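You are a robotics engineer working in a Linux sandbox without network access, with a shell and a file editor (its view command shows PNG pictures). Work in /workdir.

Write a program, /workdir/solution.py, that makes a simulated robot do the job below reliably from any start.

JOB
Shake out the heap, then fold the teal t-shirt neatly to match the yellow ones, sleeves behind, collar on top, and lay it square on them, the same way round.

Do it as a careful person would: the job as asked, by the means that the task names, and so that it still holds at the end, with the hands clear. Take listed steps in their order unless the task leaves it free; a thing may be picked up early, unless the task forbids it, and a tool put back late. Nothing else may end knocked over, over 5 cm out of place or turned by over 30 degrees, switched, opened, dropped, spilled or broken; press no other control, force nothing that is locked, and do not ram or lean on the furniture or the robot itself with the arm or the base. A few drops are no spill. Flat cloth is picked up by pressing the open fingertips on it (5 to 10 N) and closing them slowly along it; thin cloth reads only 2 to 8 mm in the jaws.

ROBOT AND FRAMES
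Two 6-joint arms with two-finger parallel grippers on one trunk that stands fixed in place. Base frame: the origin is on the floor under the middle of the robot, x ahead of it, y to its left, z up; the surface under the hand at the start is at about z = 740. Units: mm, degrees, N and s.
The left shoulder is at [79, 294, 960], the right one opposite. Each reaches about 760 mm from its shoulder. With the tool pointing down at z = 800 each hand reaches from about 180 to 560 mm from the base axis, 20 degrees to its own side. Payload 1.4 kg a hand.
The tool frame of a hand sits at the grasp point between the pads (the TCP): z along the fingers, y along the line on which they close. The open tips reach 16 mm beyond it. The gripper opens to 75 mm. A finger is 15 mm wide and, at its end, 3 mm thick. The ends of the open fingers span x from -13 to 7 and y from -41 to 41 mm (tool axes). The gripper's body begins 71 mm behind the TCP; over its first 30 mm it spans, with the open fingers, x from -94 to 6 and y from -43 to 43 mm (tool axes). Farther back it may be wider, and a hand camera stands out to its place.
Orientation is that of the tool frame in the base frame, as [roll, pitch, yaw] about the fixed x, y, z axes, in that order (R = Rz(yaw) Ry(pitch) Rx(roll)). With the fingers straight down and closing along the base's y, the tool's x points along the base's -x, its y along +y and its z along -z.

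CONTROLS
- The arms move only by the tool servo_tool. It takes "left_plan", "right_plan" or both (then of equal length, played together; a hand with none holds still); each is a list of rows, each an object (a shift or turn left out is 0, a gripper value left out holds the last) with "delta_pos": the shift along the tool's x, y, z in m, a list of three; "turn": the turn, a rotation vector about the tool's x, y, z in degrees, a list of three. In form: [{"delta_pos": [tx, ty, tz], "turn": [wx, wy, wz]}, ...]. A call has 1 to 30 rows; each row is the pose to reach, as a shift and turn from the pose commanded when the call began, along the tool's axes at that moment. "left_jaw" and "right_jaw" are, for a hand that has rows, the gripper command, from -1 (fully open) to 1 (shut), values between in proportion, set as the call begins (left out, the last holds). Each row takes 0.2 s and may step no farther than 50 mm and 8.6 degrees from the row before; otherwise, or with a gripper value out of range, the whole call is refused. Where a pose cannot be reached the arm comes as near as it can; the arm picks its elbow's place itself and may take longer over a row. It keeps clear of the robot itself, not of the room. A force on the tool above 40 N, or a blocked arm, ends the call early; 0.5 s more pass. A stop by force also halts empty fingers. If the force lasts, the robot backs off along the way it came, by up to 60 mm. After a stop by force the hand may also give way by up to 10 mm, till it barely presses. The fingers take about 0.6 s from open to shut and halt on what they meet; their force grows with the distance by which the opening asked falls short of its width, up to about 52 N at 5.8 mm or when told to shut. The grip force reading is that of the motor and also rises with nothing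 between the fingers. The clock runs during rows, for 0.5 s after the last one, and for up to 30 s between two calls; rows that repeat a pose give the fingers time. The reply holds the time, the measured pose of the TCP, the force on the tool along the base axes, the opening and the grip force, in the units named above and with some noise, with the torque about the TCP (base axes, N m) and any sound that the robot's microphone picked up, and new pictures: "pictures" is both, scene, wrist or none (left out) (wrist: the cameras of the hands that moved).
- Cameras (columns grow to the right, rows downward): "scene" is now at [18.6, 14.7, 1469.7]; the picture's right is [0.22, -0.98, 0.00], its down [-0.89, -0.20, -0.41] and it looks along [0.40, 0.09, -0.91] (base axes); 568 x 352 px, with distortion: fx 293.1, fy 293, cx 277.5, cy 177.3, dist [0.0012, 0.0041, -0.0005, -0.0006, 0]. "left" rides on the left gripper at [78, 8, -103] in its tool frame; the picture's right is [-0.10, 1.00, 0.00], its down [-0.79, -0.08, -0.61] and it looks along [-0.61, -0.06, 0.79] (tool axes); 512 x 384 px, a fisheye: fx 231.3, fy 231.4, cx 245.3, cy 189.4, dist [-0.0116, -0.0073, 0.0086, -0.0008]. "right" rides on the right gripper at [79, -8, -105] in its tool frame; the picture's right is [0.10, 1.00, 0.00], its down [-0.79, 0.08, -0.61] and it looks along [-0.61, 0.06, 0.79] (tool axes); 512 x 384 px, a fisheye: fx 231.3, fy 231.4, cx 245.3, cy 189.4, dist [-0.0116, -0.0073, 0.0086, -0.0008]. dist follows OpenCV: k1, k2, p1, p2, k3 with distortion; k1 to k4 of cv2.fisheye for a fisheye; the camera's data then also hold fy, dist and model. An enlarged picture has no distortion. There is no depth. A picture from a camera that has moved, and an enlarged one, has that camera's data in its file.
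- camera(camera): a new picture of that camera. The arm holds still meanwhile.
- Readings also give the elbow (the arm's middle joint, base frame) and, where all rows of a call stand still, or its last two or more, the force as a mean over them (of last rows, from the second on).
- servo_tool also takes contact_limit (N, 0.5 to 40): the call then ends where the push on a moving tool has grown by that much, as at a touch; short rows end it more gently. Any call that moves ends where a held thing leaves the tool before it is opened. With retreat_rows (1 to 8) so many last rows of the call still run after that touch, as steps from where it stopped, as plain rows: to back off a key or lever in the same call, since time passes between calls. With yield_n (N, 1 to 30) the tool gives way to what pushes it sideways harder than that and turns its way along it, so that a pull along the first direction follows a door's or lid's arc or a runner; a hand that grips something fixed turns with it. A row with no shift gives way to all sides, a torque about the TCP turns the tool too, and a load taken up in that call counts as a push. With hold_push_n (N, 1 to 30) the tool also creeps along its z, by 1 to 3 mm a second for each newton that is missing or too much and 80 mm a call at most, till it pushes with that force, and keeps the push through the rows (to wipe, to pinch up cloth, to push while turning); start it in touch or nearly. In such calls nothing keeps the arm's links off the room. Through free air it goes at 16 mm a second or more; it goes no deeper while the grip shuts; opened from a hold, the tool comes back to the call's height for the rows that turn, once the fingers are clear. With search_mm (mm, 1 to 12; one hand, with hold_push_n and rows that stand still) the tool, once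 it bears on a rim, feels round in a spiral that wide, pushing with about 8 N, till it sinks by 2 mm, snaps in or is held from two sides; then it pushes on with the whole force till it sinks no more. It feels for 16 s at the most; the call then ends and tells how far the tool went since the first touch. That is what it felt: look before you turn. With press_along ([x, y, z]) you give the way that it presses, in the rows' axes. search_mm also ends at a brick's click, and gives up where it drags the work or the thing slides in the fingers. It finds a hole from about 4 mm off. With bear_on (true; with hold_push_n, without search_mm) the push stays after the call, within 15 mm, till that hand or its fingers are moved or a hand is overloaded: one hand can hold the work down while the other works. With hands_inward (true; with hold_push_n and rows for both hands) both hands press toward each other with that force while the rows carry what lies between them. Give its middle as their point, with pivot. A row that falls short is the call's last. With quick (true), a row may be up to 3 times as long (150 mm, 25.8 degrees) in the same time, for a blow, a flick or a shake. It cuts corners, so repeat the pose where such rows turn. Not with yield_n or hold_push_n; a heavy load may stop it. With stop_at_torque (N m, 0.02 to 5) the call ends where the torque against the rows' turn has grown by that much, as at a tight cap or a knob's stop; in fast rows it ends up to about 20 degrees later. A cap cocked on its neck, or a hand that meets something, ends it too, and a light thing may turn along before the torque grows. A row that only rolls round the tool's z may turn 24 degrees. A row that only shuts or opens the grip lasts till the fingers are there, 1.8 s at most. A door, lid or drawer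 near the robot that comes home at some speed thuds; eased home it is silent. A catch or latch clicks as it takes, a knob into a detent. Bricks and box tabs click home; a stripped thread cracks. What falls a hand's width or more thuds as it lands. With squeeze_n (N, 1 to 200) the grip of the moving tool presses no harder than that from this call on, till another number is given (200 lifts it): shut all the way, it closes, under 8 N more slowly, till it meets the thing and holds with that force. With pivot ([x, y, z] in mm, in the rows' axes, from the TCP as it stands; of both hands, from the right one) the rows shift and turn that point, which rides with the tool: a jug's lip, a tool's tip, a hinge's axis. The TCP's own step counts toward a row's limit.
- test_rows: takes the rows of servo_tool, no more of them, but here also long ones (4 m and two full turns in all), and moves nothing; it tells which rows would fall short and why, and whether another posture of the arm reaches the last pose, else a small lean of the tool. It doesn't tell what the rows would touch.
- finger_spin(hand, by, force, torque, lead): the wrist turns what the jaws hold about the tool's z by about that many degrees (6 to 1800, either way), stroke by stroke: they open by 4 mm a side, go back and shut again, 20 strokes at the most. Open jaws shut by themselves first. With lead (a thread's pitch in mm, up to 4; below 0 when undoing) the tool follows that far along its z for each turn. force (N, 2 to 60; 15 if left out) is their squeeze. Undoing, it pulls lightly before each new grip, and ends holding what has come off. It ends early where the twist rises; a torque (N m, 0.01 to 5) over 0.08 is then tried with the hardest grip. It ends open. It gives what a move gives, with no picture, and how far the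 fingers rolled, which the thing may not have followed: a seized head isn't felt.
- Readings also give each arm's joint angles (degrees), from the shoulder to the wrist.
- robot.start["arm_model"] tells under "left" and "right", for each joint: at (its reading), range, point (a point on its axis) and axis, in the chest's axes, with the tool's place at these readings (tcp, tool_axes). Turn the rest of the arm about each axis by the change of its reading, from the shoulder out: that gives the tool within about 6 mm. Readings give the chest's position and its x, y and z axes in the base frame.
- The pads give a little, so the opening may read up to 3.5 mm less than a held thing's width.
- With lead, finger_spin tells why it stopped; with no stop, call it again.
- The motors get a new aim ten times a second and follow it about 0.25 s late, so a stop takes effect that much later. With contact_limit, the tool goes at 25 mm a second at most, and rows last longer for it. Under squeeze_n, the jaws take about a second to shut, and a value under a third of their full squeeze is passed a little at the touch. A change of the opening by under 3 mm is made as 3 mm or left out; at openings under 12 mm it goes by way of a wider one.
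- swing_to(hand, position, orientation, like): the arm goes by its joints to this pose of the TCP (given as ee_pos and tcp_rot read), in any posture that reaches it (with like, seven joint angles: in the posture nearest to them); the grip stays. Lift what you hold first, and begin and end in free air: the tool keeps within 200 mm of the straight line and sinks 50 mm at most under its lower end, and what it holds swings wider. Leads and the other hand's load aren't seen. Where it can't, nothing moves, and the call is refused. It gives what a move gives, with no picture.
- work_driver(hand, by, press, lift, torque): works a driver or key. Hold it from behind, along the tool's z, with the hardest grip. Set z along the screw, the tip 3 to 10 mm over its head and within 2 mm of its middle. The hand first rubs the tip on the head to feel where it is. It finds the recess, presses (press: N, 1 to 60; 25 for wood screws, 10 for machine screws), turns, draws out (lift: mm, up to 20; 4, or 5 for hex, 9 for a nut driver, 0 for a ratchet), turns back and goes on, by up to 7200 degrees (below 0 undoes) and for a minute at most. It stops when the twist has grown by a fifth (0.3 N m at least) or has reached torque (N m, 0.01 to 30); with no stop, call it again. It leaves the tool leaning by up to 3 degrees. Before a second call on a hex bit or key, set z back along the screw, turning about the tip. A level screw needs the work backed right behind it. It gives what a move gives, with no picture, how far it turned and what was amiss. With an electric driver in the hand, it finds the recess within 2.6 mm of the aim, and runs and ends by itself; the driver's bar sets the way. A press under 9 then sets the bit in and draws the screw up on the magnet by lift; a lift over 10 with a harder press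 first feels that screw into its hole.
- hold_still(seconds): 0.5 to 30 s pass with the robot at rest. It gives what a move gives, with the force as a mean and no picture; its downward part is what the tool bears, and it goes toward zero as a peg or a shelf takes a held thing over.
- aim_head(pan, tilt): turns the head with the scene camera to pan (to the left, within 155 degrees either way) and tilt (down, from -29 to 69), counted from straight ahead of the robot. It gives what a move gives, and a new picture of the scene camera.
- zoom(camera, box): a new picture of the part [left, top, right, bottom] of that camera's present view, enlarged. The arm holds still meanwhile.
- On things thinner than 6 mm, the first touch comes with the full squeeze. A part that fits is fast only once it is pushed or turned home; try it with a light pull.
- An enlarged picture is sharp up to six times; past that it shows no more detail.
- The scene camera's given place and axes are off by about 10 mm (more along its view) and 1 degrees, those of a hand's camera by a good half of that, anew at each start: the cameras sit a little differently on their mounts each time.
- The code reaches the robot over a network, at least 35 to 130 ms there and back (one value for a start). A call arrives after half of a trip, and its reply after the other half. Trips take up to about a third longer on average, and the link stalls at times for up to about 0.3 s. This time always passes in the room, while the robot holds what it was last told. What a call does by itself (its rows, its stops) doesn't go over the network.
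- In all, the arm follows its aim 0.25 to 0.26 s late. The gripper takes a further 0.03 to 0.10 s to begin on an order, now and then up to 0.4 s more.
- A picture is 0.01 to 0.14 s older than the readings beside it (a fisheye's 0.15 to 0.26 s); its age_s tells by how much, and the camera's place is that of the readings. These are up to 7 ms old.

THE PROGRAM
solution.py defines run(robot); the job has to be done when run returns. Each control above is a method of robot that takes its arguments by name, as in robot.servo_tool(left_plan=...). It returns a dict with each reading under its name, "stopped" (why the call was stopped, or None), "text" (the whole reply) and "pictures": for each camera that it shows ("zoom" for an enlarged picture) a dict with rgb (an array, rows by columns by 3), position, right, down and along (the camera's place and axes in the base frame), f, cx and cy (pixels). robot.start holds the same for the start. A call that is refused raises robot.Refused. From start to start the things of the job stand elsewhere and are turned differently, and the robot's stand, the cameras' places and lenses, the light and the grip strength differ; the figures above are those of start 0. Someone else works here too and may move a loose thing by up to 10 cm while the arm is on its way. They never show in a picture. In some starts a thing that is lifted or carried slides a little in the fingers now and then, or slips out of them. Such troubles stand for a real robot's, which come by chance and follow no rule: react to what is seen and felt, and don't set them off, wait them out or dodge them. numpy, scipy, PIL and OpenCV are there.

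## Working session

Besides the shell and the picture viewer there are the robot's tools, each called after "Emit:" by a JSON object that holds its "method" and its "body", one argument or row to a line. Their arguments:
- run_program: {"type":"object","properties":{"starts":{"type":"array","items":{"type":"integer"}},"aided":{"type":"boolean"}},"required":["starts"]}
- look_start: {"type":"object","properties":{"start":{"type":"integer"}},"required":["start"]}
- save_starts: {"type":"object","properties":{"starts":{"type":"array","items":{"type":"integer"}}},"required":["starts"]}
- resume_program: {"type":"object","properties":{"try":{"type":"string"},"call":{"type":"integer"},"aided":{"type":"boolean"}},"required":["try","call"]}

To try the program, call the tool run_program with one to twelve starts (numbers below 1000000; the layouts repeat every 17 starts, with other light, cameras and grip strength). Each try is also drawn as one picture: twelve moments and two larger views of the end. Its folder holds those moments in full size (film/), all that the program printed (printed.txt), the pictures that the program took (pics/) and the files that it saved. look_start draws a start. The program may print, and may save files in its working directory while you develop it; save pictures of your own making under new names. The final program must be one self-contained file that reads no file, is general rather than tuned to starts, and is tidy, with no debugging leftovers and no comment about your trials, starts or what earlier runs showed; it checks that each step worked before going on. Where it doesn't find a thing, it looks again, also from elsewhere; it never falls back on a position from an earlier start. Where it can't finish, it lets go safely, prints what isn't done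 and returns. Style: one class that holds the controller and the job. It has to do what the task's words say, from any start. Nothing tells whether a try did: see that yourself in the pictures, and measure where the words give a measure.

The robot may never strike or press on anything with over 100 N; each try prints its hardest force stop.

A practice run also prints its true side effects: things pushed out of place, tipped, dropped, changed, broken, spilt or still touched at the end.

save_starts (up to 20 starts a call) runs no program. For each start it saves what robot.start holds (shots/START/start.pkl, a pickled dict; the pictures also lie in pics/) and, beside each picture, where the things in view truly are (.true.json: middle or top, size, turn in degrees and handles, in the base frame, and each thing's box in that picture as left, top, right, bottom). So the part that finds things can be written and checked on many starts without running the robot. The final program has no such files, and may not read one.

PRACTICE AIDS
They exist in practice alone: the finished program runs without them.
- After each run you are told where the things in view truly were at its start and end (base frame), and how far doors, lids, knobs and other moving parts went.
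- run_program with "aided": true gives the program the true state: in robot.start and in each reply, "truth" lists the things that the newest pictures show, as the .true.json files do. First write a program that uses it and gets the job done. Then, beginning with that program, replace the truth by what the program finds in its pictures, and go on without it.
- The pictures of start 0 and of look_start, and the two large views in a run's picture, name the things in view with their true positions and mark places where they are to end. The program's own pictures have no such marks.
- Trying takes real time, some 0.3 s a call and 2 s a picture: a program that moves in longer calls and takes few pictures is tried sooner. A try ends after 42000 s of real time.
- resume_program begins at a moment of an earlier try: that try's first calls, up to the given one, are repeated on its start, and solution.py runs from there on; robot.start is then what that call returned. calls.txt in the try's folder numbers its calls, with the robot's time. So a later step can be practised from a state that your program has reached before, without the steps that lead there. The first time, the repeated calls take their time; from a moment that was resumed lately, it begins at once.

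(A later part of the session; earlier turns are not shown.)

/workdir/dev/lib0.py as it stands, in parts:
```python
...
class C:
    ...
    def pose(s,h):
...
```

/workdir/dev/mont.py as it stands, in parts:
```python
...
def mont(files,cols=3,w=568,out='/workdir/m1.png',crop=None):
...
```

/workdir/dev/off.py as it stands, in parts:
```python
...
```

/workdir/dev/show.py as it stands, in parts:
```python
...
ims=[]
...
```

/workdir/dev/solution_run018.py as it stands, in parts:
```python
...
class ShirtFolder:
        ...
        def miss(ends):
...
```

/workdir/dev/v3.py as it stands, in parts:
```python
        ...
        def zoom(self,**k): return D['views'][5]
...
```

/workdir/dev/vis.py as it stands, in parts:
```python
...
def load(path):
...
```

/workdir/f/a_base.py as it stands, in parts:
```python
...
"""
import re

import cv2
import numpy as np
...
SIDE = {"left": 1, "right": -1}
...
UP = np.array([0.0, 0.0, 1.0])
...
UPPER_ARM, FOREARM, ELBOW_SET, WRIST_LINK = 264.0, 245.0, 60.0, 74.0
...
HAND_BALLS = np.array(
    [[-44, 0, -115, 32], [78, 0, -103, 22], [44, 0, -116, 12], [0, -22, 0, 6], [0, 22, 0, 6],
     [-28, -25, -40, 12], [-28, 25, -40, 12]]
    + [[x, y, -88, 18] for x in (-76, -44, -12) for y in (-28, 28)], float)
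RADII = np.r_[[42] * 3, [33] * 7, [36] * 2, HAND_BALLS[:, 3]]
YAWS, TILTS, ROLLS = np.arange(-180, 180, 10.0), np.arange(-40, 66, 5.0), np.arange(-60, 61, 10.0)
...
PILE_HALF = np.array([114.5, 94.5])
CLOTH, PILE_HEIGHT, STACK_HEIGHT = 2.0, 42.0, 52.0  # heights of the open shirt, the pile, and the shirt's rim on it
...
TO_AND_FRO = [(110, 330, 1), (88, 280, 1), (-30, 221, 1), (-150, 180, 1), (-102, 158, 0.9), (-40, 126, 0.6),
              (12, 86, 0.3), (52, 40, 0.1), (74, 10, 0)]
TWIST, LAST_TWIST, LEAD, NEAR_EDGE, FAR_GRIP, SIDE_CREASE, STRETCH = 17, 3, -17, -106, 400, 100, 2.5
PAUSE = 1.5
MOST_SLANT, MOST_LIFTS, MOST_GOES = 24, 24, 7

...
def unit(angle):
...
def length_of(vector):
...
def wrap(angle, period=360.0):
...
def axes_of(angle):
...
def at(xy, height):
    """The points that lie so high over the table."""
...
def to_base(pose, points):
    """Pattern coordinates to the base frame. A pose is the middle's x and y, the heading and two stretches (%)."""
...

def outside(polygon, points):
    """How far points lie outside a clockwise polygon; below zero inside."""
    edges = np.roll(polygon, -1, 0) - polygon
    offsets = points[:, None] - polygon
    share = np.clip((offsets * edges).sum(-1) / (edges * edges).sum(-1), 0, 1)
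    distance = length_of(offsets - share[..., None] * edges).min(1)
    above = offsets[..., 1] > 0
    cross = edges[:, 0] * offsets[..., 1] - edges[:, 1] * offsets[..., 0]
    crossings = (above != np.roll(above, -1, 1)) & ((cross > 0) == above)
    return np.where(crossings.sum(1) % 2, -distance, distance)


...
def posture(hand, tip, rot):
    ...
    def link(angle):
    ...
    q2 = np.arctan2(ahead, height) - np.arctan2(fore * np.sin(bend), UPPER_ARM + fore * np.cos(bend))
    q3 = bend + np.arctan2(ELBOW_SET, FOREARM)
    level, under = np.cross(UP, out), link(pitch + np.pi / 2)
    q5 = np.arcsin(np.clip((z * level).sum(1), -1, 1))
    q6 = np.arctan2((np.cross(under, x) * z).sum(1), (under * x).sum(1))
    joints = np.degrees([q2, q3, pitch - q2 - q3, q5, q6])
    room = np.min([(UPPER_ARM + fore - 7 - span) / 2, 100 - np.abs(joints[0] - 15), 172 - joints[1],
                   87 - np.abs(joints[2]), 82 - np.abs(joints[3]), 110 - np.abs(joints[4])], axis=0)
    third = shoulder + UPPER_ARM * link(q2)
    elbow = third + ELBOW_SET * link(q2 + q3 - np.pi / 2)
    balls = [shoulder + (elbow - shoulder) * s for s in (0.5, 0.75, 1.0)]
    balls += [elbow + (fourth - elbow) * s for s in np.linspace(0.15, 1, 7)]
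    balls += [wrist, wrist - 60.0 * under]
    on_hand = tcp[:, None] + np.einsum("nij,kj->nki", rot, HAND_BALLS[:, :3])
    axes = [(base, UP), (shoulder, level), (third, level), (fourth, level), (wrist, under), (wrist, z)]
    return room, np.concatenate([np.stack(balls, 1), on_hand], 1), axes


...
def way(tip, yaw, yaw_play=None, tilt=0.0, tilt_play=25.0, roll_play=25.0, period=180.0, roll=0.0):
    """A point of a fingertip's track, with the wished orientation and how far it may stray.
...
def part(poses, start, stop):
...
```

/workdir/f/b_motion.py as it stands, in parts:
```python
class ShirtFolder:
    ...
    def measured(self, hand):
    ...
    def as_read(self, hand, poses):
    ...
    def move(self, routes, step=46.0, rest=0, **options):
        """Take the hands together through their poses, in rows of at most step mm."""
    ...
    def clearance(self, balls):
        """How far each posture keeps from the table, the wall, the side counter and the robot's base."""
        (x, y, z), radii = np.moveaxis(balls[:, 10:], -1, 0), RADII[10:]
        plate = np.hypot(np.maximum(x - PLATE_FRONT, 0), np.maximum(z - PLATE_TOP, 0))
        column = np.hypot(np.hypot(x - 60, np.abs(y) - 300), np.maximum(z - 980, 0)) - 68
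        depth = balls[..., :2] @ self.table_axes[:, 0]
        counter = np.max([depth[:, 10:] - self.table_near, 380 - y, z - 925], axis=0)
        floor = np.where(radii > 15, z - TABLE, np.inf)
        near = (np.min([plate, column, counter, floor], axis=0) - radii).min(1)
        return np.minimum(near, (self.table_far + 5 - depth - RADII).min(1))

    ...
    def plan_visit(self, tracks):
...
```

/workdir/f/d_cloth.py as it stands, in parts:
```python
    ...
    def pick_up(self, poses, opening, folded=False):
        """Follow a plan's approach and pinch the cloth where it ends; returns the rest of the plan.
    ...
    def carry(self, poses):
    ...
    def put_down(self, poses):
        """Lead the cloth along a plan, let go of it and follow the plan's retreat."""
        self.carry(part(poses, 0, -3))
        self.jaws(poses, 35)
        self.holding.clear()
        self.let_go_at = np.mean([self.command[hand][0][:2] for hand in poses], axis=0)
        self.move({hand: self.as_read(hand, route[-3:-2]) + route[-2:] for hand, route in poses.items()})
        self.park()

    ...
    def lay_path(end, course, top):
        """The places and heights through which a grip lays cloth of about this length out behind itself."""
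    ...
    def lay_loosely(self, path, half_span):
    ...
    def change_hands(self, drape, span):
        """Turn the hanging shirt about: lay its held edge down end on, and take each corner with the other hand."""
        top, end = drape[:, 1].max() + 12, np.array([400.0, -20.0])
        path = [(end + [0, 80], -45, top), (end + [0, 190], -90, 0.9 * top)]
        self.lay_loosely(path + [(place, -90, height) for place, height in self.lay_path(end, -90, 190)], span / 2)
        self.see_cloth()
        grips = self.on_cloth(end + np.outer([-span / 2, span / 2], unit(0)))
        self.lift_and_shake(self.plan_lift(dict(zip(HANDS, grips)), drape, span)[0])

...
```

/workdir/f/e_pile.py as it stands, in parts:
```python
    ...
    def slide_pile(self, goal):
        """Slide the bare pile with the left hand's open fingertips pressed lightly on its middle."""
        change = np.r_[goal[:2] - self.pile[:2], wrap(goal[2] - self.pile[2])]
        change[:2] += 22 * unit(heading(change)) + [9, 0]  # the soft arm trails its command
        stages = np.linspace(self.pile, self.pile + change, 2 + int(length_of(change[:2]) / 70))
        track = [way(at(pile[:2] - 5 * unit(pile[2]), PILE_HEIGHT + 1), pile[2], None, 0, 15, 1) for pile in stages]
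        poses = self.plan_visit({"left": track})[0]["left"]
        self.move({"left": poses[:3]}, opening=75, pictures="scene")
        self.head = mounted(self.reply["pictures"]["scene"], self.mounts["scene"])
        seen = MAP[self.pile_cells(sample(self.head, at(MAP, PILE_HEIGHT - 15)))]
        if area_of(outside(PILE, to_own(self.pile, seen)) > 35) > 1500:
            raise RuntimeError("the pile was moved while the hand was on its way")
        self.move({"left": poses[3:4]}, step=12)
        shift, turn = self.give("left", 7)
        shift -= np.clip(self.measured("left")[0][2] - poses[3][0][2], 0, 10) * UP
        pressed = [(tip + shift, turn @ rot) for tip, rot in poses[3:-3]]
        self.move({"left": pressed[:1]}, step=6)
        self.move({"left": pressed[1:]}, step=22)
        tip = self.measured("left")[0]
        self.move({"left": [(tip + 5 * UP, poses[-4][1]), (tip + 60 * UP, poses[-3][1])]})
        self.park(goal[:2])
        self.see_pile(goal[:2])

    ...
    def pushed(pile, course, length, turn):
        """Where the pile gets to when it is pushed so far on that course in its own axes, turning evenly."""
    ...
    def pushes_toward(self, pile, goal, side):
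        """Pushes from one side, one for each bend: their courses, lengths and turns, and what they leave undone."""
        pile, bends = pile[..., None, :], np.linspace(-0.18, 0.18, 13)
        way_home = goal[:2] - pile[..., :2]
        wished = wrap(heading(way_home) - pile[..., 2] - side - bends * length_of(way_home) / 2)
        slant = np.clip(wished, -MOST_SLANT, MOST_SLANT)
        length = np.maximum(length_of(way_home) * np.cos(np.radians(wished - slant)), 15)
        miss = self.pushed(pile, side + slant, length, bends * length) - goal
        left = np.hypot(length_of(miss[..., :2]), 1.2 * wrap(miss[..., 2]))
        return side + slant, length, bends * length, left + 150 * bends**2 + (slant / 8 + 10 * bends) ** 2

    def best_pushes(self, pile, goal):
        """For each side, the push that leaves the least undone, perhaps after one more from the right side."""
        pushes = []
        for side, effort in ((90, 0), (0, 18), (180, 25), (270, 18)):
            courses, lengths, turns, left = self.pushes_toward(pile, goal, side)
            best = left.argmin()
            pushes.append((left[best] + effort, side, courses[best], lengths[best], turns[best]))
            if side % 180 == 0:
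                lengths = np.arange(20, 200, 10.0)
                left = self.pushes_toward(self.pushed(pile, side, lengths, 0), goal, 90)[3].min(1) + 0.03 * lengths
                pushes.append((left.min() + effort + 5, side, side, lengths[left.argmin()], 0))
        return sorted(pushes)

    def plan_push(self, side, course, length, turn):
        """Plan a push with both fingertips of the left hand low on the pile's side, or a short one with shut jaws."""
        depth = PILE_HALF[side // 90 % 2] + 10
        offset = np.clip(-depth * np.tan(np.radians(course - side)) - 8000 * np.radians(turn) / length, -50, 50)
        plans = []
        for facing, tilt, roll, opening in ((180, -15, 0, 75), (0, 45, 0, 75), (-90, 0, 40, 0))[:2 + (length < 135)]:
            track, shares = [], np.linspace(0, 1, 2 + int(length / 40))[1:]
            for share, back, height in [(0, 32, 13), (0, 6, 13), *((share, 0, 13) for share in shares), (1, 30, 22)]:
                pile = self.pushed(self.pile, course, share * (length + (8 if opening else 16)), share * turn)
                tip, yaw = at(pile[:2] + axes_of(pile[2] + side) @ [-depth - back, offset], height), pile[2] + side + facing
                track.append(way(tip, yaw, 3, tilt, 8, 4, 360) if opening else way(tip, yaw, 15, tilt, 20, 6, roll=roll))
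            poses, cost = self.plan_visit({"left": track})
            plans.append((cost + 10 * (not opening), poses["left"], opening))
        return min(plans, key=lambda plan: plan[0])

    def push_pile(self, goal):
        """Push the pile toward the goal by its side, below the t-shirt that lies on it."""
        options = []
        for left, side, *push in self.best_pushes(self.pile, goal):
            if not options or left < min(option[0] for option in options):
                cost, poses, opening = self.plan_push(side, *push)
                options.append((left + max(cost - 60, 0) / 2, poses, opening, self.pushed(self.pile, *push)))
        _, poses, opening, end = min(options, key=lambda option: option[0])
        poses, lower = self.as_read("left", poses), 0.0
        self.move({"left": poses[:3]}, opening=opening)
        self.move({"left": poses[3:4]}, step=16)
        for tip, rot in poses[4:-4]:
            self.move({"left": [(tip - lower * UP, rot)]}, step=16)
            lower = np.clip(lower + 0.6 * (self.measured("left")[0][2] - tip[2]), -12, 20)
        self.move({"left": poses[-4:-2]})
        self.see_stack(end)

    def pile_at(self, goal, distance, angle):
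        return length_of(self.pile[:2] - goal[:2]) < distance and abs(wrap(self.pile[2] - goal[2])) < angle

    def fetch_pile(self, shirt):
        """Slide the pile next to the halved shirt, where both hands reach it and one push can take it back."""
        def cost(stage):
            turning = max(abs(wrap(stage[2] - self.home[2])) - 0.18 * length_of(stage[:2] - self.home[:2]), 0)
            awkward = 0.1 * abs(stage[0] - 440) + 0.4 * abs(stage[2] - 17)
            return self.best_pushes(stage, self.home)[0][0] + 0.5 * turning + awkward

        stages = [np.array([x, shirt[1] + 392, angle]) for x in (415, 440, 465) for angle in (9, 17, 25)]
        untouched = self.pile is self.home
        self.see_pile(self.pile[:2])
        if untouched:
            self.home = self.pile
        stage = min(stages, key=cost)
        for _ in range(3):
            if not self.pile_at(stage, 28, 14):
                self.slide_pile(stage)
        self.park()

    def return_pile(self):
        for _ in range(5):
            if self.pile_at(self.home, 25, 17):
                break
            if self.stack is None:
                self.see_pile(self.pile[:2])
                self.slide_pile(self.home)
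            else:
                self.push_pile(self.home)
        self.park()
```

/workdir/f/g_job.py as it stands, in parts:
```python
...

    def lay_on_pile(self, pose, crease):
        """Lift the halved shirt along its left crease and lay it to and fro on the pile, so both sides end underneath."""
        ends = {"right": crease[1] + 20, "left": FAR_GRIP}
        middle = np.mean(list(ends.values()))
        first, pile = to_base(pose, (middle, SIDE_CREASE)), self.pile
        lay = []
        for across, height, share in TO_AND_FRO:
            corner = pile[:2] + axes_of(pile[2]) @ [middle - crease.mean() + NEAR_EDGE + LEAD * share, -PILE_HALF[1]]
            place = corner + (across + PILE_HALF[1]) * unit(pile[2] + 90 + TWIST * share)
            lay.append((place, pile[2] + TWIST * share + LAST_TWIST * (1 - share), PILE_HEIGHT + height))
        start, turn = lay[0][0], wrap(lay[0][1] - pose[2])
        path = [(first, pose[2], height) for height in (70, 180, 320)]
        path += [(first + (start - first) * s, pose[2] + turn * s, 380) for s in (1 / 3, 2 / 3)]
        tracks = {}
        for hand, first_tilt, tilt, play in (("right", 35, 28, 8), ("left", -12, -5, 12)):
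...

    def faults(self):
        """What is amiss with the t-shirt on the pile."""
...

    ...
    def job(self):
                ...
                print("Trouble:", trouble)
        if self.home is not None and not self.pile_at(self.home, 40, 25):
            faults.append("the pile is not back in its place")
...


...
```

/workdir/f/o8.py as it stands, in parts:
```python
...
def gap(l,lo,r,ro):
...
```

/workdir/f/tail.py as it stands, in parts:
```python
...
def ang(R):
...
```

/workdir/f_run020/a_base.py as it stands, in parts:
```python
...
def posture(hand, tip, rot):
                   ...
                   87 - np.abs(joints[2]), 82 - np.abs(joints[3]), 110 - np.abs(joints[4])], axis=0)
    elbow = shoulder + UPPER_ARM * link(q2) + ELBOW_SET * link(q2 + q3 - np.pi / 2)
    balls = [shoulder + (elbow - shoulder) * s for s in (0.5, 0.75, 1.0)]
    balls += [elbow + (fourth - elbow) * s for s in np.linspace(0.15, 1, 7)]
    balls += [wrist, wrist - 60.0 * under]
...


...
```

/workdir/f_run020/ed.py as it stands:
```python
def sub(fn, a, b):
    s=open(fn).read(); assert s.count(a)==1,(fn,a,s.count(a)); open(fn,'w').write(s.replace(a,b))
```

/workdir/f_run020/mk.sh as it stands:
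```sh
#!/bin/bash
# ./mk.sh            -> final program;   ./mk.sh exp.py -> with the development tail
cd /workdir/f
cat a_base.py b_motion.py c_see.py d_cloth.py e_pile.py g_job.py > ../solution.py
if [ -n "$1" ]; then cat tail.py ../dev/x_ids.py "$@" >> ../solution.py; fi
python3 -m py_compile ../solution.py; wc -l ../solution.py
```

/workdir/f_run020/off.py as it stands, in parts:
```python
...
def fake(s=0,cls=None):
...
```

```bash
cd /workdir/f; python3 - <<'EOF'
from ed import sub
A='a_base.py'
sub(A,'''    third = shoulder + UPPER_ARM * link(q2)
    elbow = third + ELBOW_SET * link(q2 + q3 - np.pi / 2)
    balls = [shoulder + (elbow - shoulder) * s for s in (0.5, 0.75, 1.0)]
''','''    elbow = shoulder + UPPER_ARM * link(q2)
    balls = [shoulder + (elbow - shoulder) * s for s in (0.6, 0.8, 1.0)]
''')
sub(A,'(third, level)','(elbow, level)')
EOF
./mk.sh none.py; cat >> o8.py <<'EOF'
print('1053'); gap((533,169,1036),(40,5,-20),(257,172,1050),(50,10,0))
EOF
python3 o8.py; grep -i -n "elbow" ../dev/*.py | head -8
```

```text
1494 ../solution.py
1022 stop
[(1, 11, 19), (2, 11, 30), (0, 11, 36), (3, 11, 44)] [ 249.  318. 1085.] [ 303.  256. 1033.]
1022 wanted
[(1, 11, 6), (2, 11, 11), (3, 11, 28), (0, 11, 30)] [ 249.  318. 1085.] [ 297.  254. 1061.]
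1022 end
[(1, 11, 19), (2, 11, 29), (0, 11, 35), (3, 11, 45)] [ 268.  321. 1054.] [311. 258. 994.]
1036
[(11, 4, 29), (11, 3, 35), (11, 5, 36), (11, 2, 44)] [318. -46. 906.] [ 365. -114.  959.]
11 [(1, 11, 24), (2, 11, 27), (3, 11, 34), (4, 11, 44)] [ 241.  315. 1096.] [ 310.  256. 1050.]
1021 [(13, 20, 45), (4, 11, 65), (13, 19, 65), (3, 11, 65)] [411. 323. 973.] [347. 268. 984.]
1025 [(1, 11, 20), (2, 11, 27), (3, 11, 31), (4, 11, 39)] [ 229.  316. 1109.] [ 298.  263. 1064.]
1027 [(13, 20, 43), (13, 19, 65), (13, 22, 68), (3, 11, 71)] [409. 319. 982.] [351. 260. 986.]
1029 [(2, 11, 49), (13, 20, 51), (3, 11, 51), (1, 11, 55)] [ 294.  323. 1113.] [ 346.  239. 1034.]
1032 [(2, 11, 59), (1, 11, 61), (3, 11, 62), (13, 20, 64)] [ 271.  348. 1137.] [ 329.  245. 1068.]
1034 [(1, 11, 58), (2, 11, 64), (13, 20, 65), (13, 19, 69)] [ 227.  336. 1108.] [ 307.  235. 1064.]
1035 [(1, 11, 20), (2, 11, 26), (3, 11, 41), (0, 11, 41)] [ 249.  321. 1085.] [ 305.  249. 1046.]
33 [(13, 20, 35), (13, 19, 43), (4, 11, 46), (3, 11, 50)] [420. 315. 973.] [ 361.  278. 1002.]
1053
[(2, 20, -2), (3, 20, 8), (3, 19, 19), (2, 22, 20)] [ 286.  267. 1122.] [ 270.  231. 1165.]
../dev/p_geom.py:18:UPPER_ARM, FOREARM, ELBOW_SET, WRIST_LINK = 264.0, 245.0, 60.0, 74.0
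../dev/p_geom.py:66:    span, fore = np.hypot(ahead, height), np.hypot(FOREARM, ELBOW_SET)
../dev/p_geom.py:69:    q3 = bend + np.arctan2(ELBOW_SET, FOREARM)
../dev/p_geom.py:76:    elbow = shoulder + UPPER_ARM * link(q2) + ELBOW_SET * link(q2 + q3 - np.pi / 2)
../dev/p_geom.py:77:    balls = [shoulder + (elbow - shoulder) * s for s in (0.5, 0.75, 1.0)]
../dev/p_geom.py:78:    balls += [elbow + (fourth - elbow) * s for s in np.linspace(0.15, 1, 7)]
../dev/solution_run018.py:18:UPPER_ARM, FOREARM, ELBOW_SET, WRIST_LINK = 264.0, 245.0, 60.0, 74.0
../dev/solution_run018.py:66:    span, fore = np.hypot(ahead, height), np.hypot(FOREARM, ELBOW_SET)
```

```bash
cd /workdir; ls runs/021_start1022/film runs/021_start1025/film; python3 -c "
import cv2,glob,sys
sys.path.insert(0,'dev')
from mont import mont
fs=sorted(glob.glob('runs/021_start1025/film/*'))
print(cv2.imread(fs[0]).shape)
mont([cv2.imread(f) for f in fs[6:8]],2,800)"
```

```text
runs/021_start1022/film:
00_0s.png
01_16s.png
02_51s.png
03_63s.png
04_95s.png
05_123s.png
06_161s.png
07_183s.png
08_248s.png
09_271s.png
10_293s.png
11_325s.png

runs/021_start1025/film:
00_0s.png
01_9s.png
02_20s.png
03_37s.png
04_55s.png
05_63s.png
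06_77s.png
07_91s.png
08_114s.png
09_130s.png
10_146s.png
11_155s.png
(400, 640, 3)
```

View /workdir/m1.png

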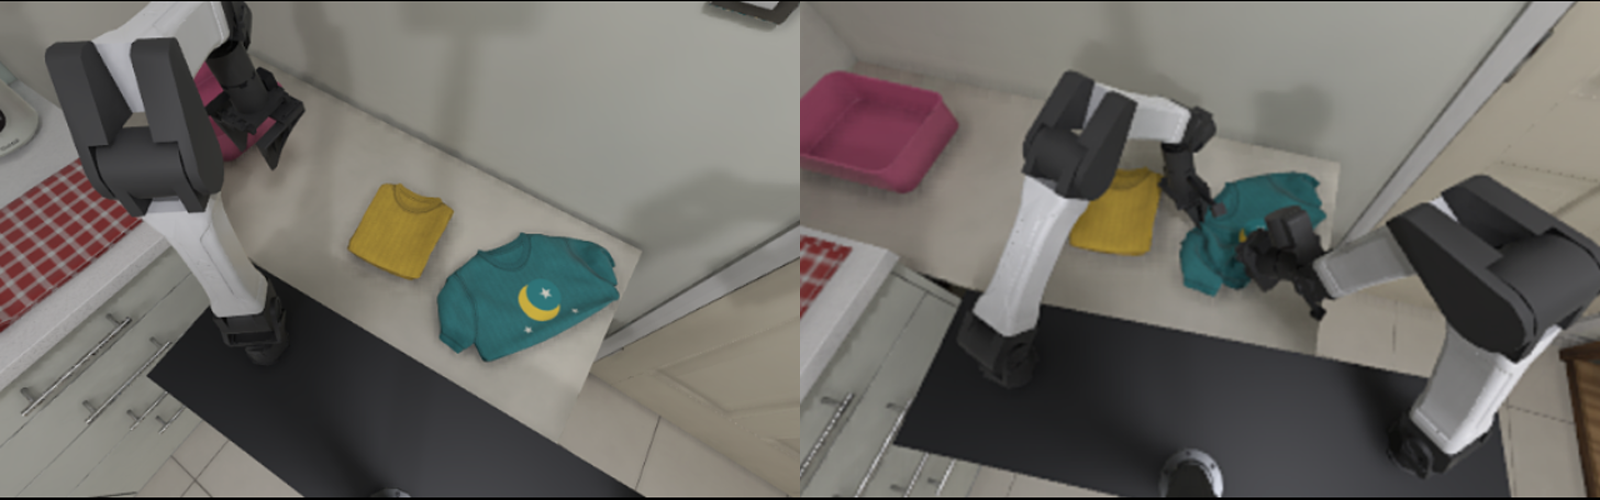

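```bash
cd /workdir/f; cat > p2.py <<'EOF'
from ed import sub
A,B,C,D,E,G='a_base.py','b_motion.py','c_see.py','d_cloth.py','e_pile.py','g_job.py'
sub(A,'''    balls += [elbow + (fourth - elbow) * s for s in np.linspace(0.15, 1, 7)]
''','''    bracket = elbow + ELBOW_SET * link(q2 + q3 - np.pi / 2)
    balls += [bracket + (fourth - bracket) * s for s in (0.05, 0.25, 0.45)]
    balls += [elbow + (fourth - elbow) * s for s in np.linspace(0.16, 1, 6)]
''')
sub(A,'RADII = np.r_[[42] * 3, [33] * 7, [36] * 2, HAND_BALLS[:, 3]]','RADII, FIRST_WRIST_BALL = np.r_[[42] * 3, [33] * 9, [36] * 2, HAND_BALLS[:, 3]], 12')
sub(B,'np.moveaxis(balls[:, 10:], -1, 0), RADII[10:]','np.moveaxis(balls[:, FIRST_WRIST_BALL:], -1, 0), RADII[FIRST_WRIST_BALL:]')
sub(B,'depth[:, 10:]','depth[:, FIRST_WRIST_BALL:]')
s=open(G).read()
a=s.index('    def lay_on_pile(self'); b=s.index('    def faults(self')
s=s[:a]+'''    def plan_laying(self, pose, crease):
        """Plan to lift the halved shirt along its left crease and to lay it to and fro on the pile."""
        ends = {"right": crease[1] + 20, "left": FAR_GRIP}
        middle, pile = np.mean(list(ends.values())), self.pile
        first, ahead = to_base(pose, (middle, SIDE_CREASE)), middle - (crease.mean() + SHOULDER_LINE) / 2
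        lay = []
        for across, height, share in TO_AND_FRO:
            corner = pile[:2] + axes_of(pile[2]) @ [ahead + LEAD * share, -PILE_HALF[1]]
            place = corner + (across + PILE_HALF[1]) * unit(pile[2] + 90 + TWIST * share)
            lay.append((place, pile[2] + TWIST * share + LAST_TWIST * (1 - share), PILE_HEIGHT + height))
        start, turn = lay[0][0], wrap(lay[0][1] - pose[2])
        path = [(first, pose[2], height) for height in (70, 180, 320)]
        path += [(first + (start - first) * s, pose[2] + turn * s, 380) for s in (1 / 3, 2 / 3)]
        tracks = {}
        for hand, first_tilt, tilt, play in (("right", 35, 28, 8), ("left", -12, -5, 12)):
            tracks[hand] = [way(at(to_base(pose, (ends[hand], SIDE_CREASE)), 1), pose[2], 8, first_tilt, 3, 1)]
            for place, angle, height in path + lay:
                tip = at(place + (ends[hand] - middle + STRETCH * SIDE[hand]) * unit(angle), height)
                tracks[hand].append(way(tip, angle, 12, tilt, play, 40 if height > PILE_HEIGHT + 30 else 20))
        return self.plan_visit(tracks)

    def lay_on_pile(self, pose, crease):
        """Lay the halved shirt on the pile so that both of its sides end underneath."""
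        poses, cost = self.plan_laying(pose, crease)
        if cost > 250:
            raise RuntimeError("the hands cannot both reach the pile")
        poses = self.pick_up(poses, 60, folded=True)
        for start, stop in ((0, 6), (6, 9)):
            self.carry(part(poses, start, stop))
            self.reply = self.robot.hold_still(seconds=1.5)  # the cloth comes to rest before each stroke
        self.put_down(part(poses, 9, None))

'''+s[b:]
open(G,'w').write(s)
sub(A,'''TWIST, LAST_TWIST, LEAD, NEAR_EDGE, FAR_GRIP, SIDE_CREASE, STRETCH = 17, 3, -17, -106, 400, 100, 2.5
PAUSE = 1.5
''','''TWIST, LAST_TWIST, LEAD, STRETCH = 17, 3, -17, 2.5
SIDE_CREASE, FAR_GRIP, SHOULDER_LINE = 100, 400, 427  # v of the side creases, u of the far grip and the far edge
''')
EOF
python3 p2.py; ./mk.sh none.py; cat > o9.py <<'EOF'
exec(open('off.py').read())
c=fake(0)
for hd in (0,7,14):
  for y in (245,265,280):
    o='hd %2d y %d:'%(hd,y)
    for x in (425,445,465,485):
        c.pile=np.array([x,y,hd],float)
        p,cost=c.plan_laying(np.array([378,-128,54,0,0.]),np.array([217,217.]))
        o+=' x%d %3d r %s %s %s|'%(x,cost,*[ang(p['right'][i][1]) for i in (9,17,18)])
    print(o)
EOF
python3 o9.py
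```

```text
1500 ../solution.py
hd  0 y 245: x425  71 r 7/35/60 3/35/30 3/40/30| x445  76 r 7/40/60 3/30/40 3/30/40| x465  86 r -3/40/60 3/30/40 3/35/40| x485  99 r -3/45/60 3/35/40 3/40/40|
hd  0 y 265: x425  86 r 7/50/60 3/30/40 3/35/40| x445  93 r 7/50/60 3/35/40 3/40/40| x465 104 r 7/55/60 3/40/40 3/45/40| x485 120 r 7/60/60 -7/30/50 -7/30/50|
hd  0 y 280: x425  99 r 7/55/60 3/30/50 -7/25/50| x445 111 r 7/60/60 -7/30/50 -7/30/50| x465 126 r 7/65/60 -7/35/50 -7/35/50| x485 163 r -3/65/60 -7/40/50 -7/40/50|
hd  7 y 245: x425  62 r 14/35/60 10/30/30 10/35/30| x445  66 r 14/35/60 10/35/30 10/35/30| x465  73 r 14/40/60 10/35/30 10/40/30| x485  84 r 4/40/60 10/40/30 10/45/30|
hd  7 y 265: x425  72 r 14/40/60 10/35/30 20/40/30| x445  78 r 4/35/60 10/30/40 10/35/40| x465  88 r 4/45/60 10/35/40 0/35/40| x485 100 r 4/50/60 0/35/40 0/40/40|
hd  7 y 280: x425  80 r 4/40/60 10/35/40 0/35/40| x445  87 r 4/45/60 10/35/40 10/40/40| x465  99 r 4/50/60 10/40/40 10/45/40| x485 113 r 4/55/60 0/35/50 -10/35/50|
hd 14 y 245: x425  55 r 21/40/50 17/35/20 17/40/20| x445  60 r 21/35/60 17/30/30 17/35/30| x465  65 r 21/40/60 17/35/30 17/35/30| x485  73 r 11/35/60 17/35/30 17/40/30|
hd 14 y 265: x425  64 r 21/35/60 17/35/30 17/35/30| x445  67 r 21/40/60 17/35/30 17/40/30| x465  75 r 11/35/60 17/40/30 17/40/30| x485  83 r 11/40/60 17/40/30 17/45/30|
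hd 14 y 280: x425  71 r 11/35/60 17/35/30 17/40/30| x445  77 r 11/40/60 17/40/30 17/45/30| x465  85 r 11/45/60 7/35/40 7/40/40| x485  97 r 1/40/60 7/40/40 7/40/40|
```

```bash
cd /workdir; python3 dev/show.py 21 1022,33,1036,1053 '*_out,*halve,*change_hands,*lay_on_pile' 6 325; grep "^OP\|FIT\|SEE\|PRINT\|  plan" runs/021_start1022/log.txt | tail -12 | cut -c1-130; grep "^OP\|FIT\|SEE\|PRINT" runs/021_start1036/log.txt | tail -16 | cut -c1-130
```

```text
OP stretch_out {'left': array([376.5, 183.3, 740. ]), 'right': array([ 342.1, -236.6,  740. ])} {'left': '65/0/0', 'right': '45/5/
  plan 16 l 90/-5/-20 90/0/-10 90/0/0 90/5/0 90/5/0 90/10/0 90/10/0 | r 60/10/-10 60/5/0 60/0/0 60/-5/0 60/0/0 60/5/0 60/5/0
SEE 9 share 0.65 t=250 real=3444 [(0.68, 773.0, [[242, -162], [352, -26], [310, 286], [552, -121]])]
  FIT [316.7  20.4  30.5  -1.4  -2. ] outline gaps 27.2 5.0 [] [0, 15, 16, 3, 2, 1]
  plan 15 l 90/5/0 90/5/0 84/5/-10 72/5/-20 60/5/-30 | r 80/25/0 80/20/-10 74/20/-10 62/25/-10 50/35/-10
OP open_out {'left': array([398.5, 222. , 740. ]), 'right': array([532.,  -6., 740.])} {'left': '90/5/0', 'right': '80/25/0'}
  PRINT faces robot False
  plan 19 l 40/5/-20 40/5/-20 40/5/-20 40/5/-20 40/5/-20 40/5/-20 40/10/-10 40/10/-10 | r 0/15/10 0/10/0 0/5/0 0/0/0 0/-5/0 0/0/0 
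SEE 10 share 0.53 t=288 real=3867 [(0.55, 784.0, [[227, 97], [508, 148], [527, 82], [220, 21]])]
  plan 15 l 21/-5/0 21/0/0 3/10/0 -34/20/10 -70/30/20 | r 11/20/0 11/20/10 -7/15/20 -44/5/30 -80/0/30
OP change_hands {'left': array([263.5, -19.5, 740. ]), 'right': array([532., -15., 740.])} {'left': '21/-5/0', 'right': '11/20/0'}
  plan 20 l -60/25/10 -60/20/10 -60/20/10 -60/25/10 -60/25/10 -60/20/10 -60/20/10 | r -60/-5/20 -60/0/20 -60/0/20 -60/5/30 -60/5/3
  FIT [406.1  -6.   11.5  -3.1  -2.6] print gaps 20.6 11.0 [] [4, 4, 21, 7, 24, 8]
OP stretch_out {'left': array([224.6,  93.1, 740. ]), 'right': array([ 550.5, -205.8,  740. ])} {'left': '-63/-10/0', 'right': '-5
SEE 7 share 0.66 t=198 real=2865 [(0.7, 768.0, [[278, 234], [424, 37], [270, -248], [541, 135]])]
  FIT [314.8  22.8 -36.8  -1.4  -4.3] print gaps 24.8 12.0 [] [19, 0, 1, 12, 3, 3]
OP open_out {'left': array([529. ,  22.5, 740. ]), 'right': array([ 376. , -184.5,  740. ])} {'left': '-76/20/0', 'right': '-86/5/
  PRINT faces robot True
SEE 8 share 0.86 t=234 real=3346 [(0.92, 771.0, [[232, 71], [246, -228], [559, -303], [526, 107]])]
  FIT [446.  -72.4   2.2  -3.4  -4.5] print gaps 6.8 11.0 [] [3, 1, 6, 1, 11, 8]
OP halve {'left': array([447.3,  71. , 740. ]), 'right': array([ 458.1, -215.4,  740. ])} {'left': '-88/5/0', 'right': '-88/5/0'}
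SEE 9 share 0.47 t=267 real=3683 [(0.5, 795.0, [[332, 99], [590, -52], [593, -154], [307, 83]])]
  FIT [ 383.2 -130.4   58.4   -0.8   -0. ] print gaps 10.7 5.0 [211.5 216.6] [0, 35, 20, 26, 11, 4]
SEE 10 share 0.47 t=302 real=3773 [(0.5, 795.0, [[332, 99], [590, -52], [593, -154], [307, 83]])]
  FIT [ 383.3 -130.3   58.5   -0.7    0. ] print gaps 10.7 5.0 [211.1 216.6] [0, 35, 20, 26, 12, 4]
OP lay_on_pile {'right': array([309.3, -59.7, 741. ]), 'left': array([394. ,  78.6, 741. ])} {'right': '58/35/0', 'left': '58/-10/
SEE 11 share 0.25 t=345 real=4277 [(0.32, 828.0, [[526, 324], [507, 248], [435, 292], [492, 335]])]
SEE 12 share 0.22 t=361 real=4341 [(0.32, 828.0, [[634, 347], [618, 270], [544, 311], [599, 357]])]
```

View /workdir/m1.png

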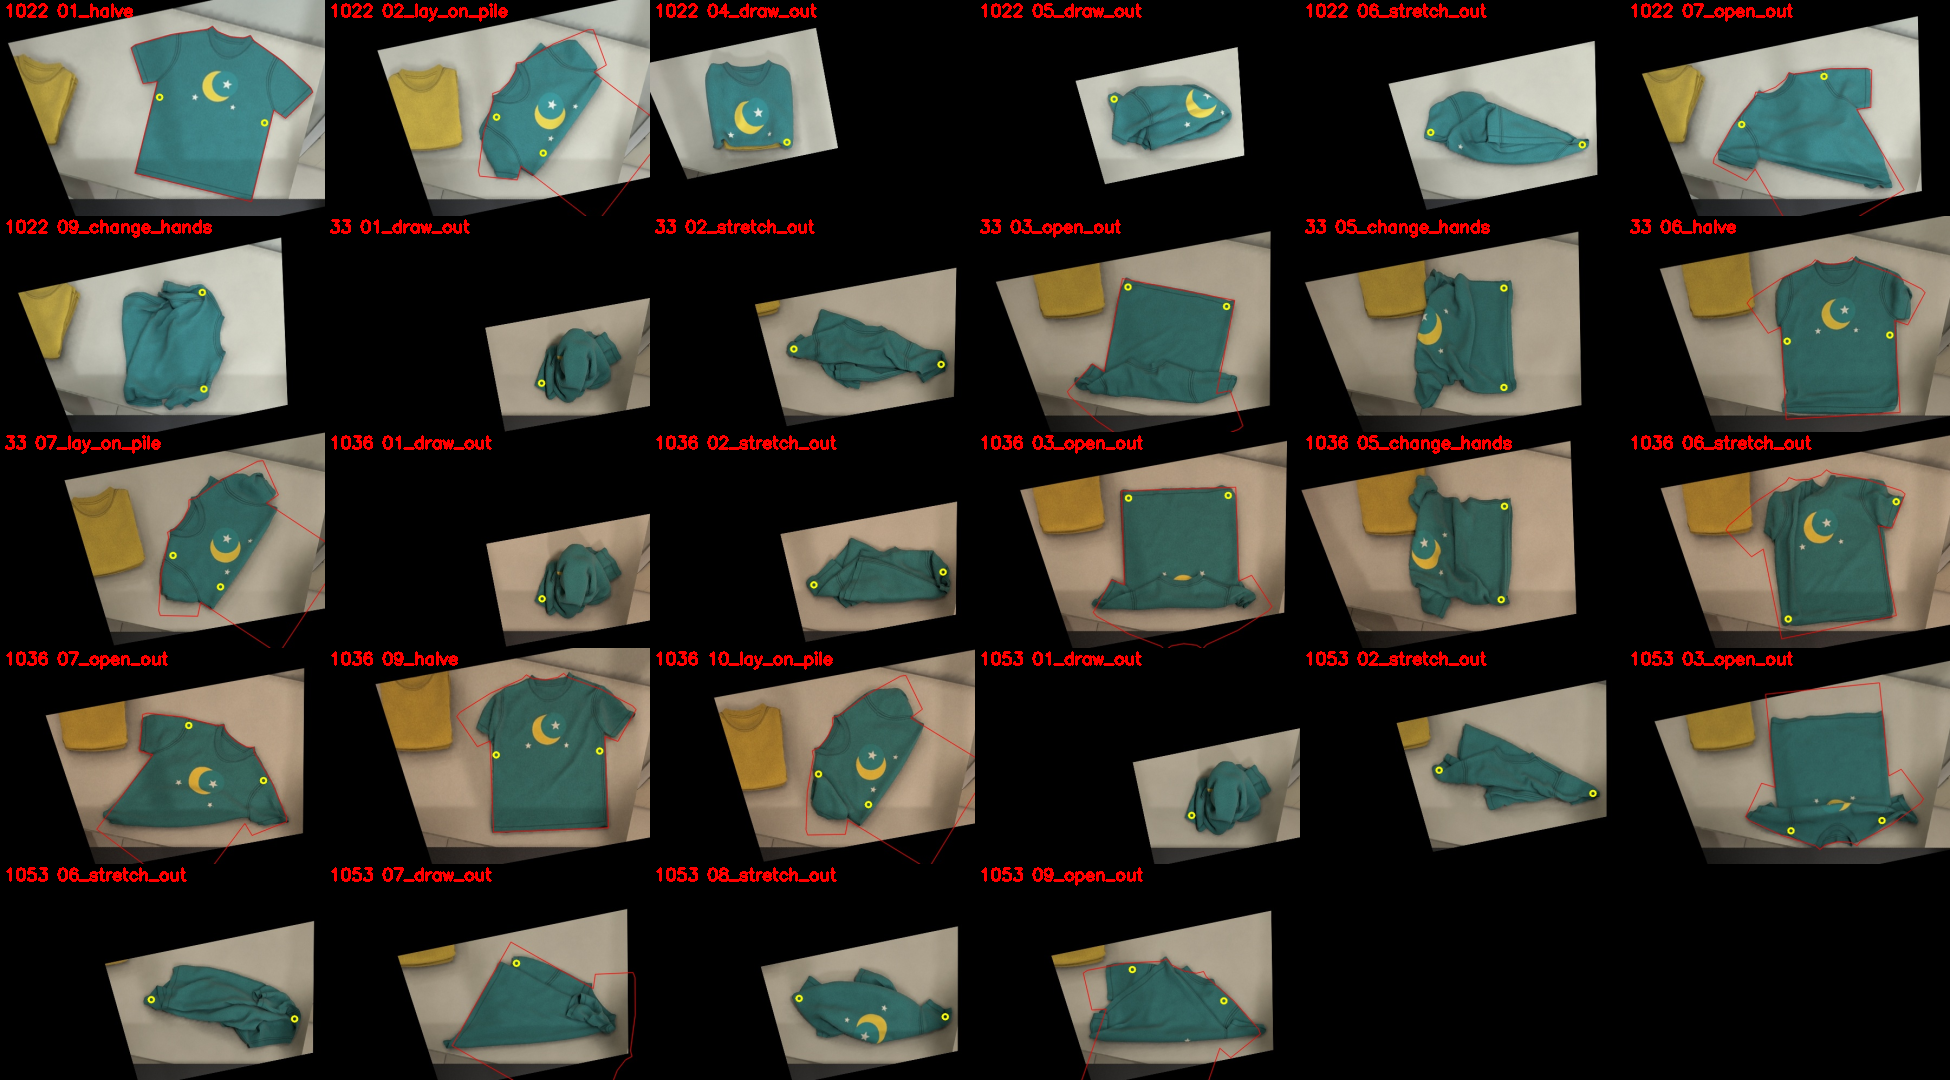

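```bash
cd /workdir/f; cat > p3.py <<'EOF'
from ed import sub
A,B,C,D,E,G='a_base.py','b_motion.py','c_see.py','d_cloth.py','e_pile.py','g_job.py'
sub(A,'import re\n','import re\nfrom contextlib import suppress\n')
sub(D,'''        self.move({hand: self.as_read(hand, route[-3:-2]) + route[-2:] for hand, route in poses.items()})
''','''        with suppress(RuntimeError):  # parking plans a new way from wherever the hands stop
            self.move({hand: self.as_read(hand, route[-3:-2]) + route[-2:] for hand, route in poses.items()})
''')
sub(D,'''np.array([400.0, -20.0])
        path = [(end + [0, 80], -45, top), (end + [0, 190], -90, 0.9 * top)]
        self.lay_loosely(path + [(place, -90, height) for place, height in self.lay_path(end, -90, 190)], span / 2)
''','''np.array([420.0, -35.0])
        path = [(end + [0, 70], -45, top), *((end + [0, 160], -90, share * top) for share in (0.9, 0.73, 0.55))]
        self.lay_loosely(path + [(place, -90, height) for place, height in self.lay_path(end, -90, 160)], span / 2)
''')
sub(A,'''def outside(polygon, points):''','''def amiss(pile, goal):
    """How far a pile's place and heading are from a goal, in one figure."""
    return np.hypot(length_of(pile[..., :2] - goal[:2]), 1.6 * wrap(pile[..., 2] - goal[2]))


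def outside(polygon, points):''')
sub(A,'MOST_SLANT, MOST_LIFTS, MOST_GOES = 24, 24, 7','MOST_SLANT, MOST_LIFTS, MOST_GOES = 13, 32, 9')
sub(E,'wrap(goal[2] - self.pile[2])]\n','1.15 * wrap(goal[2] - self.pile[2])]\n')
sub(E,'np.linspace(-0.18, 0.18, 13)','np.linspace(-0.36, 0.36, 37)')
sub(E,'''        miss = self.pushed(pile, side + slant, length, bends * length) - goal
        left = np.hypot(length_of(miss[..., :2]), 1.2 * wrap(miss[..., 2]))
        return side + slant, length, bends * length, left + 150 * bends**2 + (slant / 8 + 10 * bends) ** 2
''','''        left = amiss(self.pushed(pile, side + slant, length, bends * length), goal)
        return side + slant, length, bends * length, left + 50 * bends**2 + (slant / 10 + 8 * bends) ** 2
''')
sub(E,'((90, 0), (0, 18), (180, 25), (270, 18))','((90, 0), (0, 8), (180, 12), (270, 8))')
sub(E,'''        plans = []
        for facing,''','''        course, plans = side + 1.7 * (course - side) + 4 * (side == 90), []  # the fingertips slip along the side
        for facing,''')
sub(E,'''                options.append((left + max(cost - 60, 0) / 2, poses, opening, self.pushed(self.pile, *push)))
        _, poses, opening, end = min(options, key=lambda option: option[0])
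        poses, lower = self.as_read("left", poses), 0.0
        self.move({"left": poses[:3]}, opening=opening)
        self.move({"left": poses[3:4]}, step=16)
        for tip, rot in poses[4:-4]:
            self.move({"left": [(tip - lower * UP, rot)]}, step=16)
            lower = np.clip(lower + 0.6 * (self.measured("left")[0][2] - tip[2]), -12, 20)
''','''                options.append((left + max(cost - 60, 0) / 2, side, poses, opening, self.pushed(self.pile, *push)))
        _, side, poses, opening, end = min(options, key=lambda option: option[0])
        poses = self.as_read("left", poses)
        self.move({"left": poses[:3]}, opening=opening)
        self.move({"left": poses[3:4]}, step=16)
        tip, rot = poses[3]
        self.move({"left": [(tip - np.clip(self.measured("left")[0][2] - tip[2], 0, 12) * UP, rot)]})
        sag = 7.0 * (side != 0)  # the soft arm sinks as it moves, unless it reaches out
        for tip, rot in poses[4:-4]:
            self.move({"left": [(tip + sag * UP, rot)]}, step=16)
            sag = np.clip(sag + 0.6 * (tip[2] - self.measured("left")[0][2]), -15, 13)
''')
sub(E,'''    def pile_at(self, goal, distance, angle):
        return length_of(self.pile[:2] - goal[:2]) < distance and abs(wrap(self.pile[2] - goal[2])) < angle

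''','')
sub(E,'''            turning = max(abs(wrap(stage[2] - self.home[2])) - 0.18 * length_of(stage[:2] - self.home[:2]), 0)
            awkward = 0.1 * abs(stage[0] - 440) + 0.4 * abs(stage[2] - 17)
            return self.best_pushes(stage, self.home)[0][0] + 0.5 * turning + awkward

        stages = [np.array([x, shirt[1] + 392, angle]) for x in (415, 440, 465) for angle in (9, 17, 25)]
''','''            return self.best_pushes(stage, self.home)[0][0] + 0.1 * abs(stage[0] - 445)

        stages = [np.array([x, shirt[1] + 390, angle]) for x in (425, 445, 465) for angle in (5, 9)]
''')
sub(E,'''            if not self.pile_at(stage, 28, 14):
''','''            if length_of(self.pile[:2] - stage[:2]) > 28 or abs(self.pile[2] - 7) > 8:
''')
sub(E,'''        for _ in range(5):
            if self.pile_at(self.home, 25, 17):
''','''        for near in (25, 25, 28, 32, 36, 40):
            if amiss(self.pile, self.home) < near:
''')
sub(G,'not self.pile_at(self.home, 40, 25)','amiss(self.pile, self.home) > 45')
EOF
python3 p3.py; ./mk.sh none.py; cat > o10.py <<'EOF'
exec(open('off.py').read())
rng=np.random.default_rng(0)
for s in range(17):
    c=fake(s); home=c.home
    st=[np.array([x,260,a],float) for x in (425,445,465) for a in (5,9)]
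    stage=min(st,key=lambda t:c.best_pushes(t,home)[0][0]+0.1*abs(t[0]-445))
    N=[];R=[]
    for k in range(60):
        p=stage+rng.normal(size=3)*[10,8,4]*(k>0); n=0; seq=''
        for near in (25,25,28,32,36,40):
            if amiss(p,home)<near: break
            left,side,course,length,turn=c.best_pushes(p,home)[0]
            if k==0:
                c.pile=p; cost,_,op=c.plan_push(side,course,length,turn); seq+=' [%d %d %d %d c%d o%d]'%(side,course,length,turn,cost,op)
            z=(k>0)*rng.normal(size=3)
            p=c.pushed(p,course+z[0]*3,max(length+z[1]*8,0),turn*0.8+z[2]*3); n+=1
        N.append(n);R.append(amiss(p,home))
        if k==0: s0=seq
    print(s,stage,s0,'n %.1f max %d amiss %.0f max %.0f'%(np.mean(N),max(N),np.mean(R),max(R)))
EOF
python3 o10.py
```

```text
1504 ../solution.py
0 [465. 260.   5.]  [90 77 233 27 c12 o75] n 1.3 max 3 amiss 16 max 27
1 [425. 260.   9.]  [90 102 260 10 c11 o75] n 1.2 max 2 amiss 13 max 25
2 [445. 260.   5.]  [90 90 177 -17 c13 o75] n 1.1 max 3 amiss 13 max 26
3 [445. 260.   9.]  [0 0 100 0 c28 o0] [90 89 176 -7 c39 o75] n 2.0 max 2 amiss 13 max 25
4 [445. 260.   9.]  [90 96 211 0 c11 o75] n 1.1 max 2 amiss 14 max 24
5 [445. 260.   9.]  [90 98 240 -28 c24 o75] n 1.2 max 2 amiss 15 max 24
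6 [445. 260.   5.]  [90 93 157 -12 c13 o75] n 1.0 max 2 amiss 13 max 24
7 [445. 260.   5.]  [90 95 347 0 c13 o75] n 1.4 max 2 amiss 12 max 25
8 [445. 260.   5.]  [90 86 226 9 c12 o75] n 1.1 max 2 amiss 13 max 25
9 [465. 260.   5.]  [90 78 100 -26 c14 o75] n 1.2 max 3 amiss 15 max 24
10 [465. 260.   5.]  [90 85 216 -34 c51 o75] n 1.4 max 2 amiss 15 max 25
11 [425. 260.   5.]  [90 100 205 -20 c13 o75] n 1.2 max 3 amiss 13 max 26
12 [445. 260.   9.]  [90 88 310 37 c11 o75] n 1.5 max 2 amiss 15 max 27
13 [445. 260.   9.]  [180 180 100 0 c103 o75] [90 97 274 10 c10 o75] n 2.1 max 3 amiss 15 max 28
14 [465. 260.   9.]  [90 79 203 24 c11 o75] n 1.2 max 2 amiss 15 max 28
15 [445. 260.   9.]  [0 0 100 0 c28 o0] [90 92 143 -8 c40 o75] n 2.0 max 2 amiss 12 max 25
16 [445. 260.   9.]  [0 0 122 0 c28 o0] n 1.0 max 2 amiss 12 max 22
```

```bash
cd /workdir; ls shots/4/pics; python3 -c "
import json
for t in json.load(open('shots/4/pics/000_scene.true.json')):
    if 'shirt' in t['name']: print(t)
" 2>&1 | cut -c1-700; cd f; cat > o11.py <<'EOF'
exec(open('jo.py').read())
ims=[]
for s,n,pile in ((1025,4,(427.6,255.2,5.7)),(1021,4,(446.9,252,12.4))):
    d=f'/workdir/runs/021_start{s}/'
    fs=sorted(glob.glob(d+'pics/*zoom.png'))
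    print([f.split('/')[-1] for f in fs])
    ims+= [cv2.imread(fs[5]),cv2.imread(fs[8])]
mont(ims,4,480)
EOF
python3 o11.py
```

```text
000_left.json
000_left.png
000_left.true.json
000_right.json
000_right.png
000_right.true.json
000_scene.json
000_scene.png
000_scene.true.json
Traceback (most recent call last):
  File "<string>", line 4, in <module>
    if 'shirt' in t['name']: print(t)
                  ~^^^^^^^^
TypeError: string indices must be integers, not 'str'
['011_zoom.png', '014_zoom.png', '016_zoom.png', '032_zoom.png', '036_zoom.png', '046_zoom.png', '048_zoom.png', '067_zoom.png', '068_zoom.png', '084_zoom.png', '085_zoom.png', '095_zoom.png', '096_zoom.png']
['011_zoom.png', '014_zoom.png', '016_zoom.png', '033_zoom.png', '037_zoom.png', '047_zoom.png', '049_zoom.png', '068_zoom.png', '069_zoom.png', '086_zoom.png', '087_zoom.png', '097_zoom.png', '098_zoom.png']
```

View /workdir/m1.png

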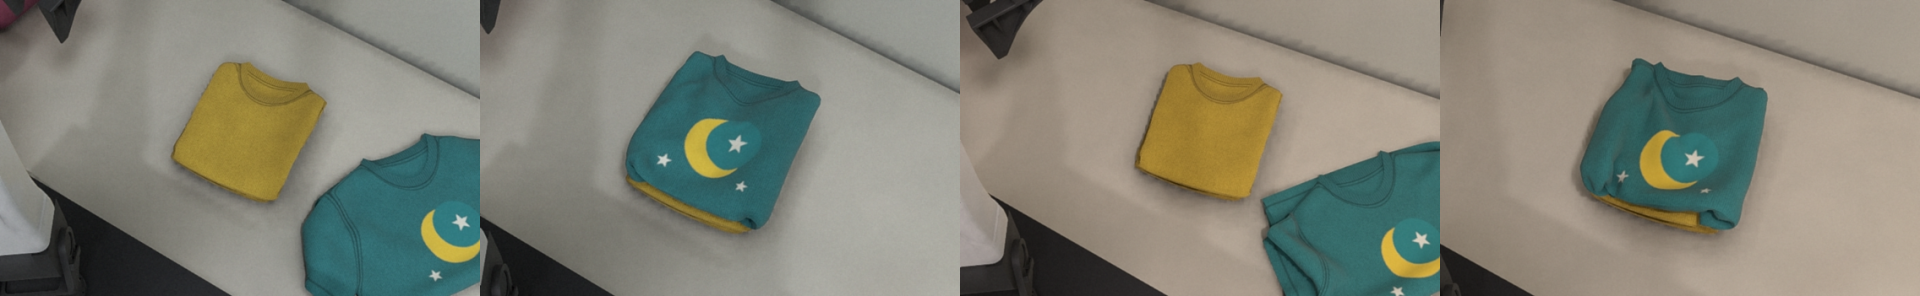

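```bash
cd /workdir; python3 -c "
import json
d=json.load(open('shots/4/pics/000_scene.true.json'))
for k,v in d.items():
    if isinstance(v,list):
        for t in v:
            if 'shirt' in str(t): print(t)
    else: print(k,v)
" 2>&1 | cut -c1-600
```

```text
time_s 0.0
{'name': 'teal t-shirt', 'centre': [468.0, 53.0, 742.0], 'corners': [[232.0, 213.0, 742.0], [241.0, -119.0, 742.0], [590.0, -196.0, 743.0], [576.0, 308.0, 743.0]], 'top_z': 749.0, 'own_corners': [[232.0, 213.0, 742.0], [241.0, -119.0, 742.0], [590.0, -196.0, 743.0], [576.0, 308.0, 743.0]], 'lies_open': 1.0, 'neck': [671.0, 59.0, 742.0], 'box': [222, 117, 348, 229]}
{'name': 'folded yellow t-shirt', 'centre': [389.0, 464.0, 771.0], 'size': [189.0, 229.0, 21.0], 'yaw': -82.0, 'tilt': 0, 'foot_top_z': [761.0, 782.0], 'box': [131, 138, 194, 193]}
{'name': 'folded yellow t-shirt', 'centre': [400.0, 473.0, 750.0], 'size': [189.0, 229.0, 21.0], 'yaw': -85.0, 'tilt': 0, 'foot_top_z': [738.0, 762.0], 'box': [139, 145, 196, 194]}
```

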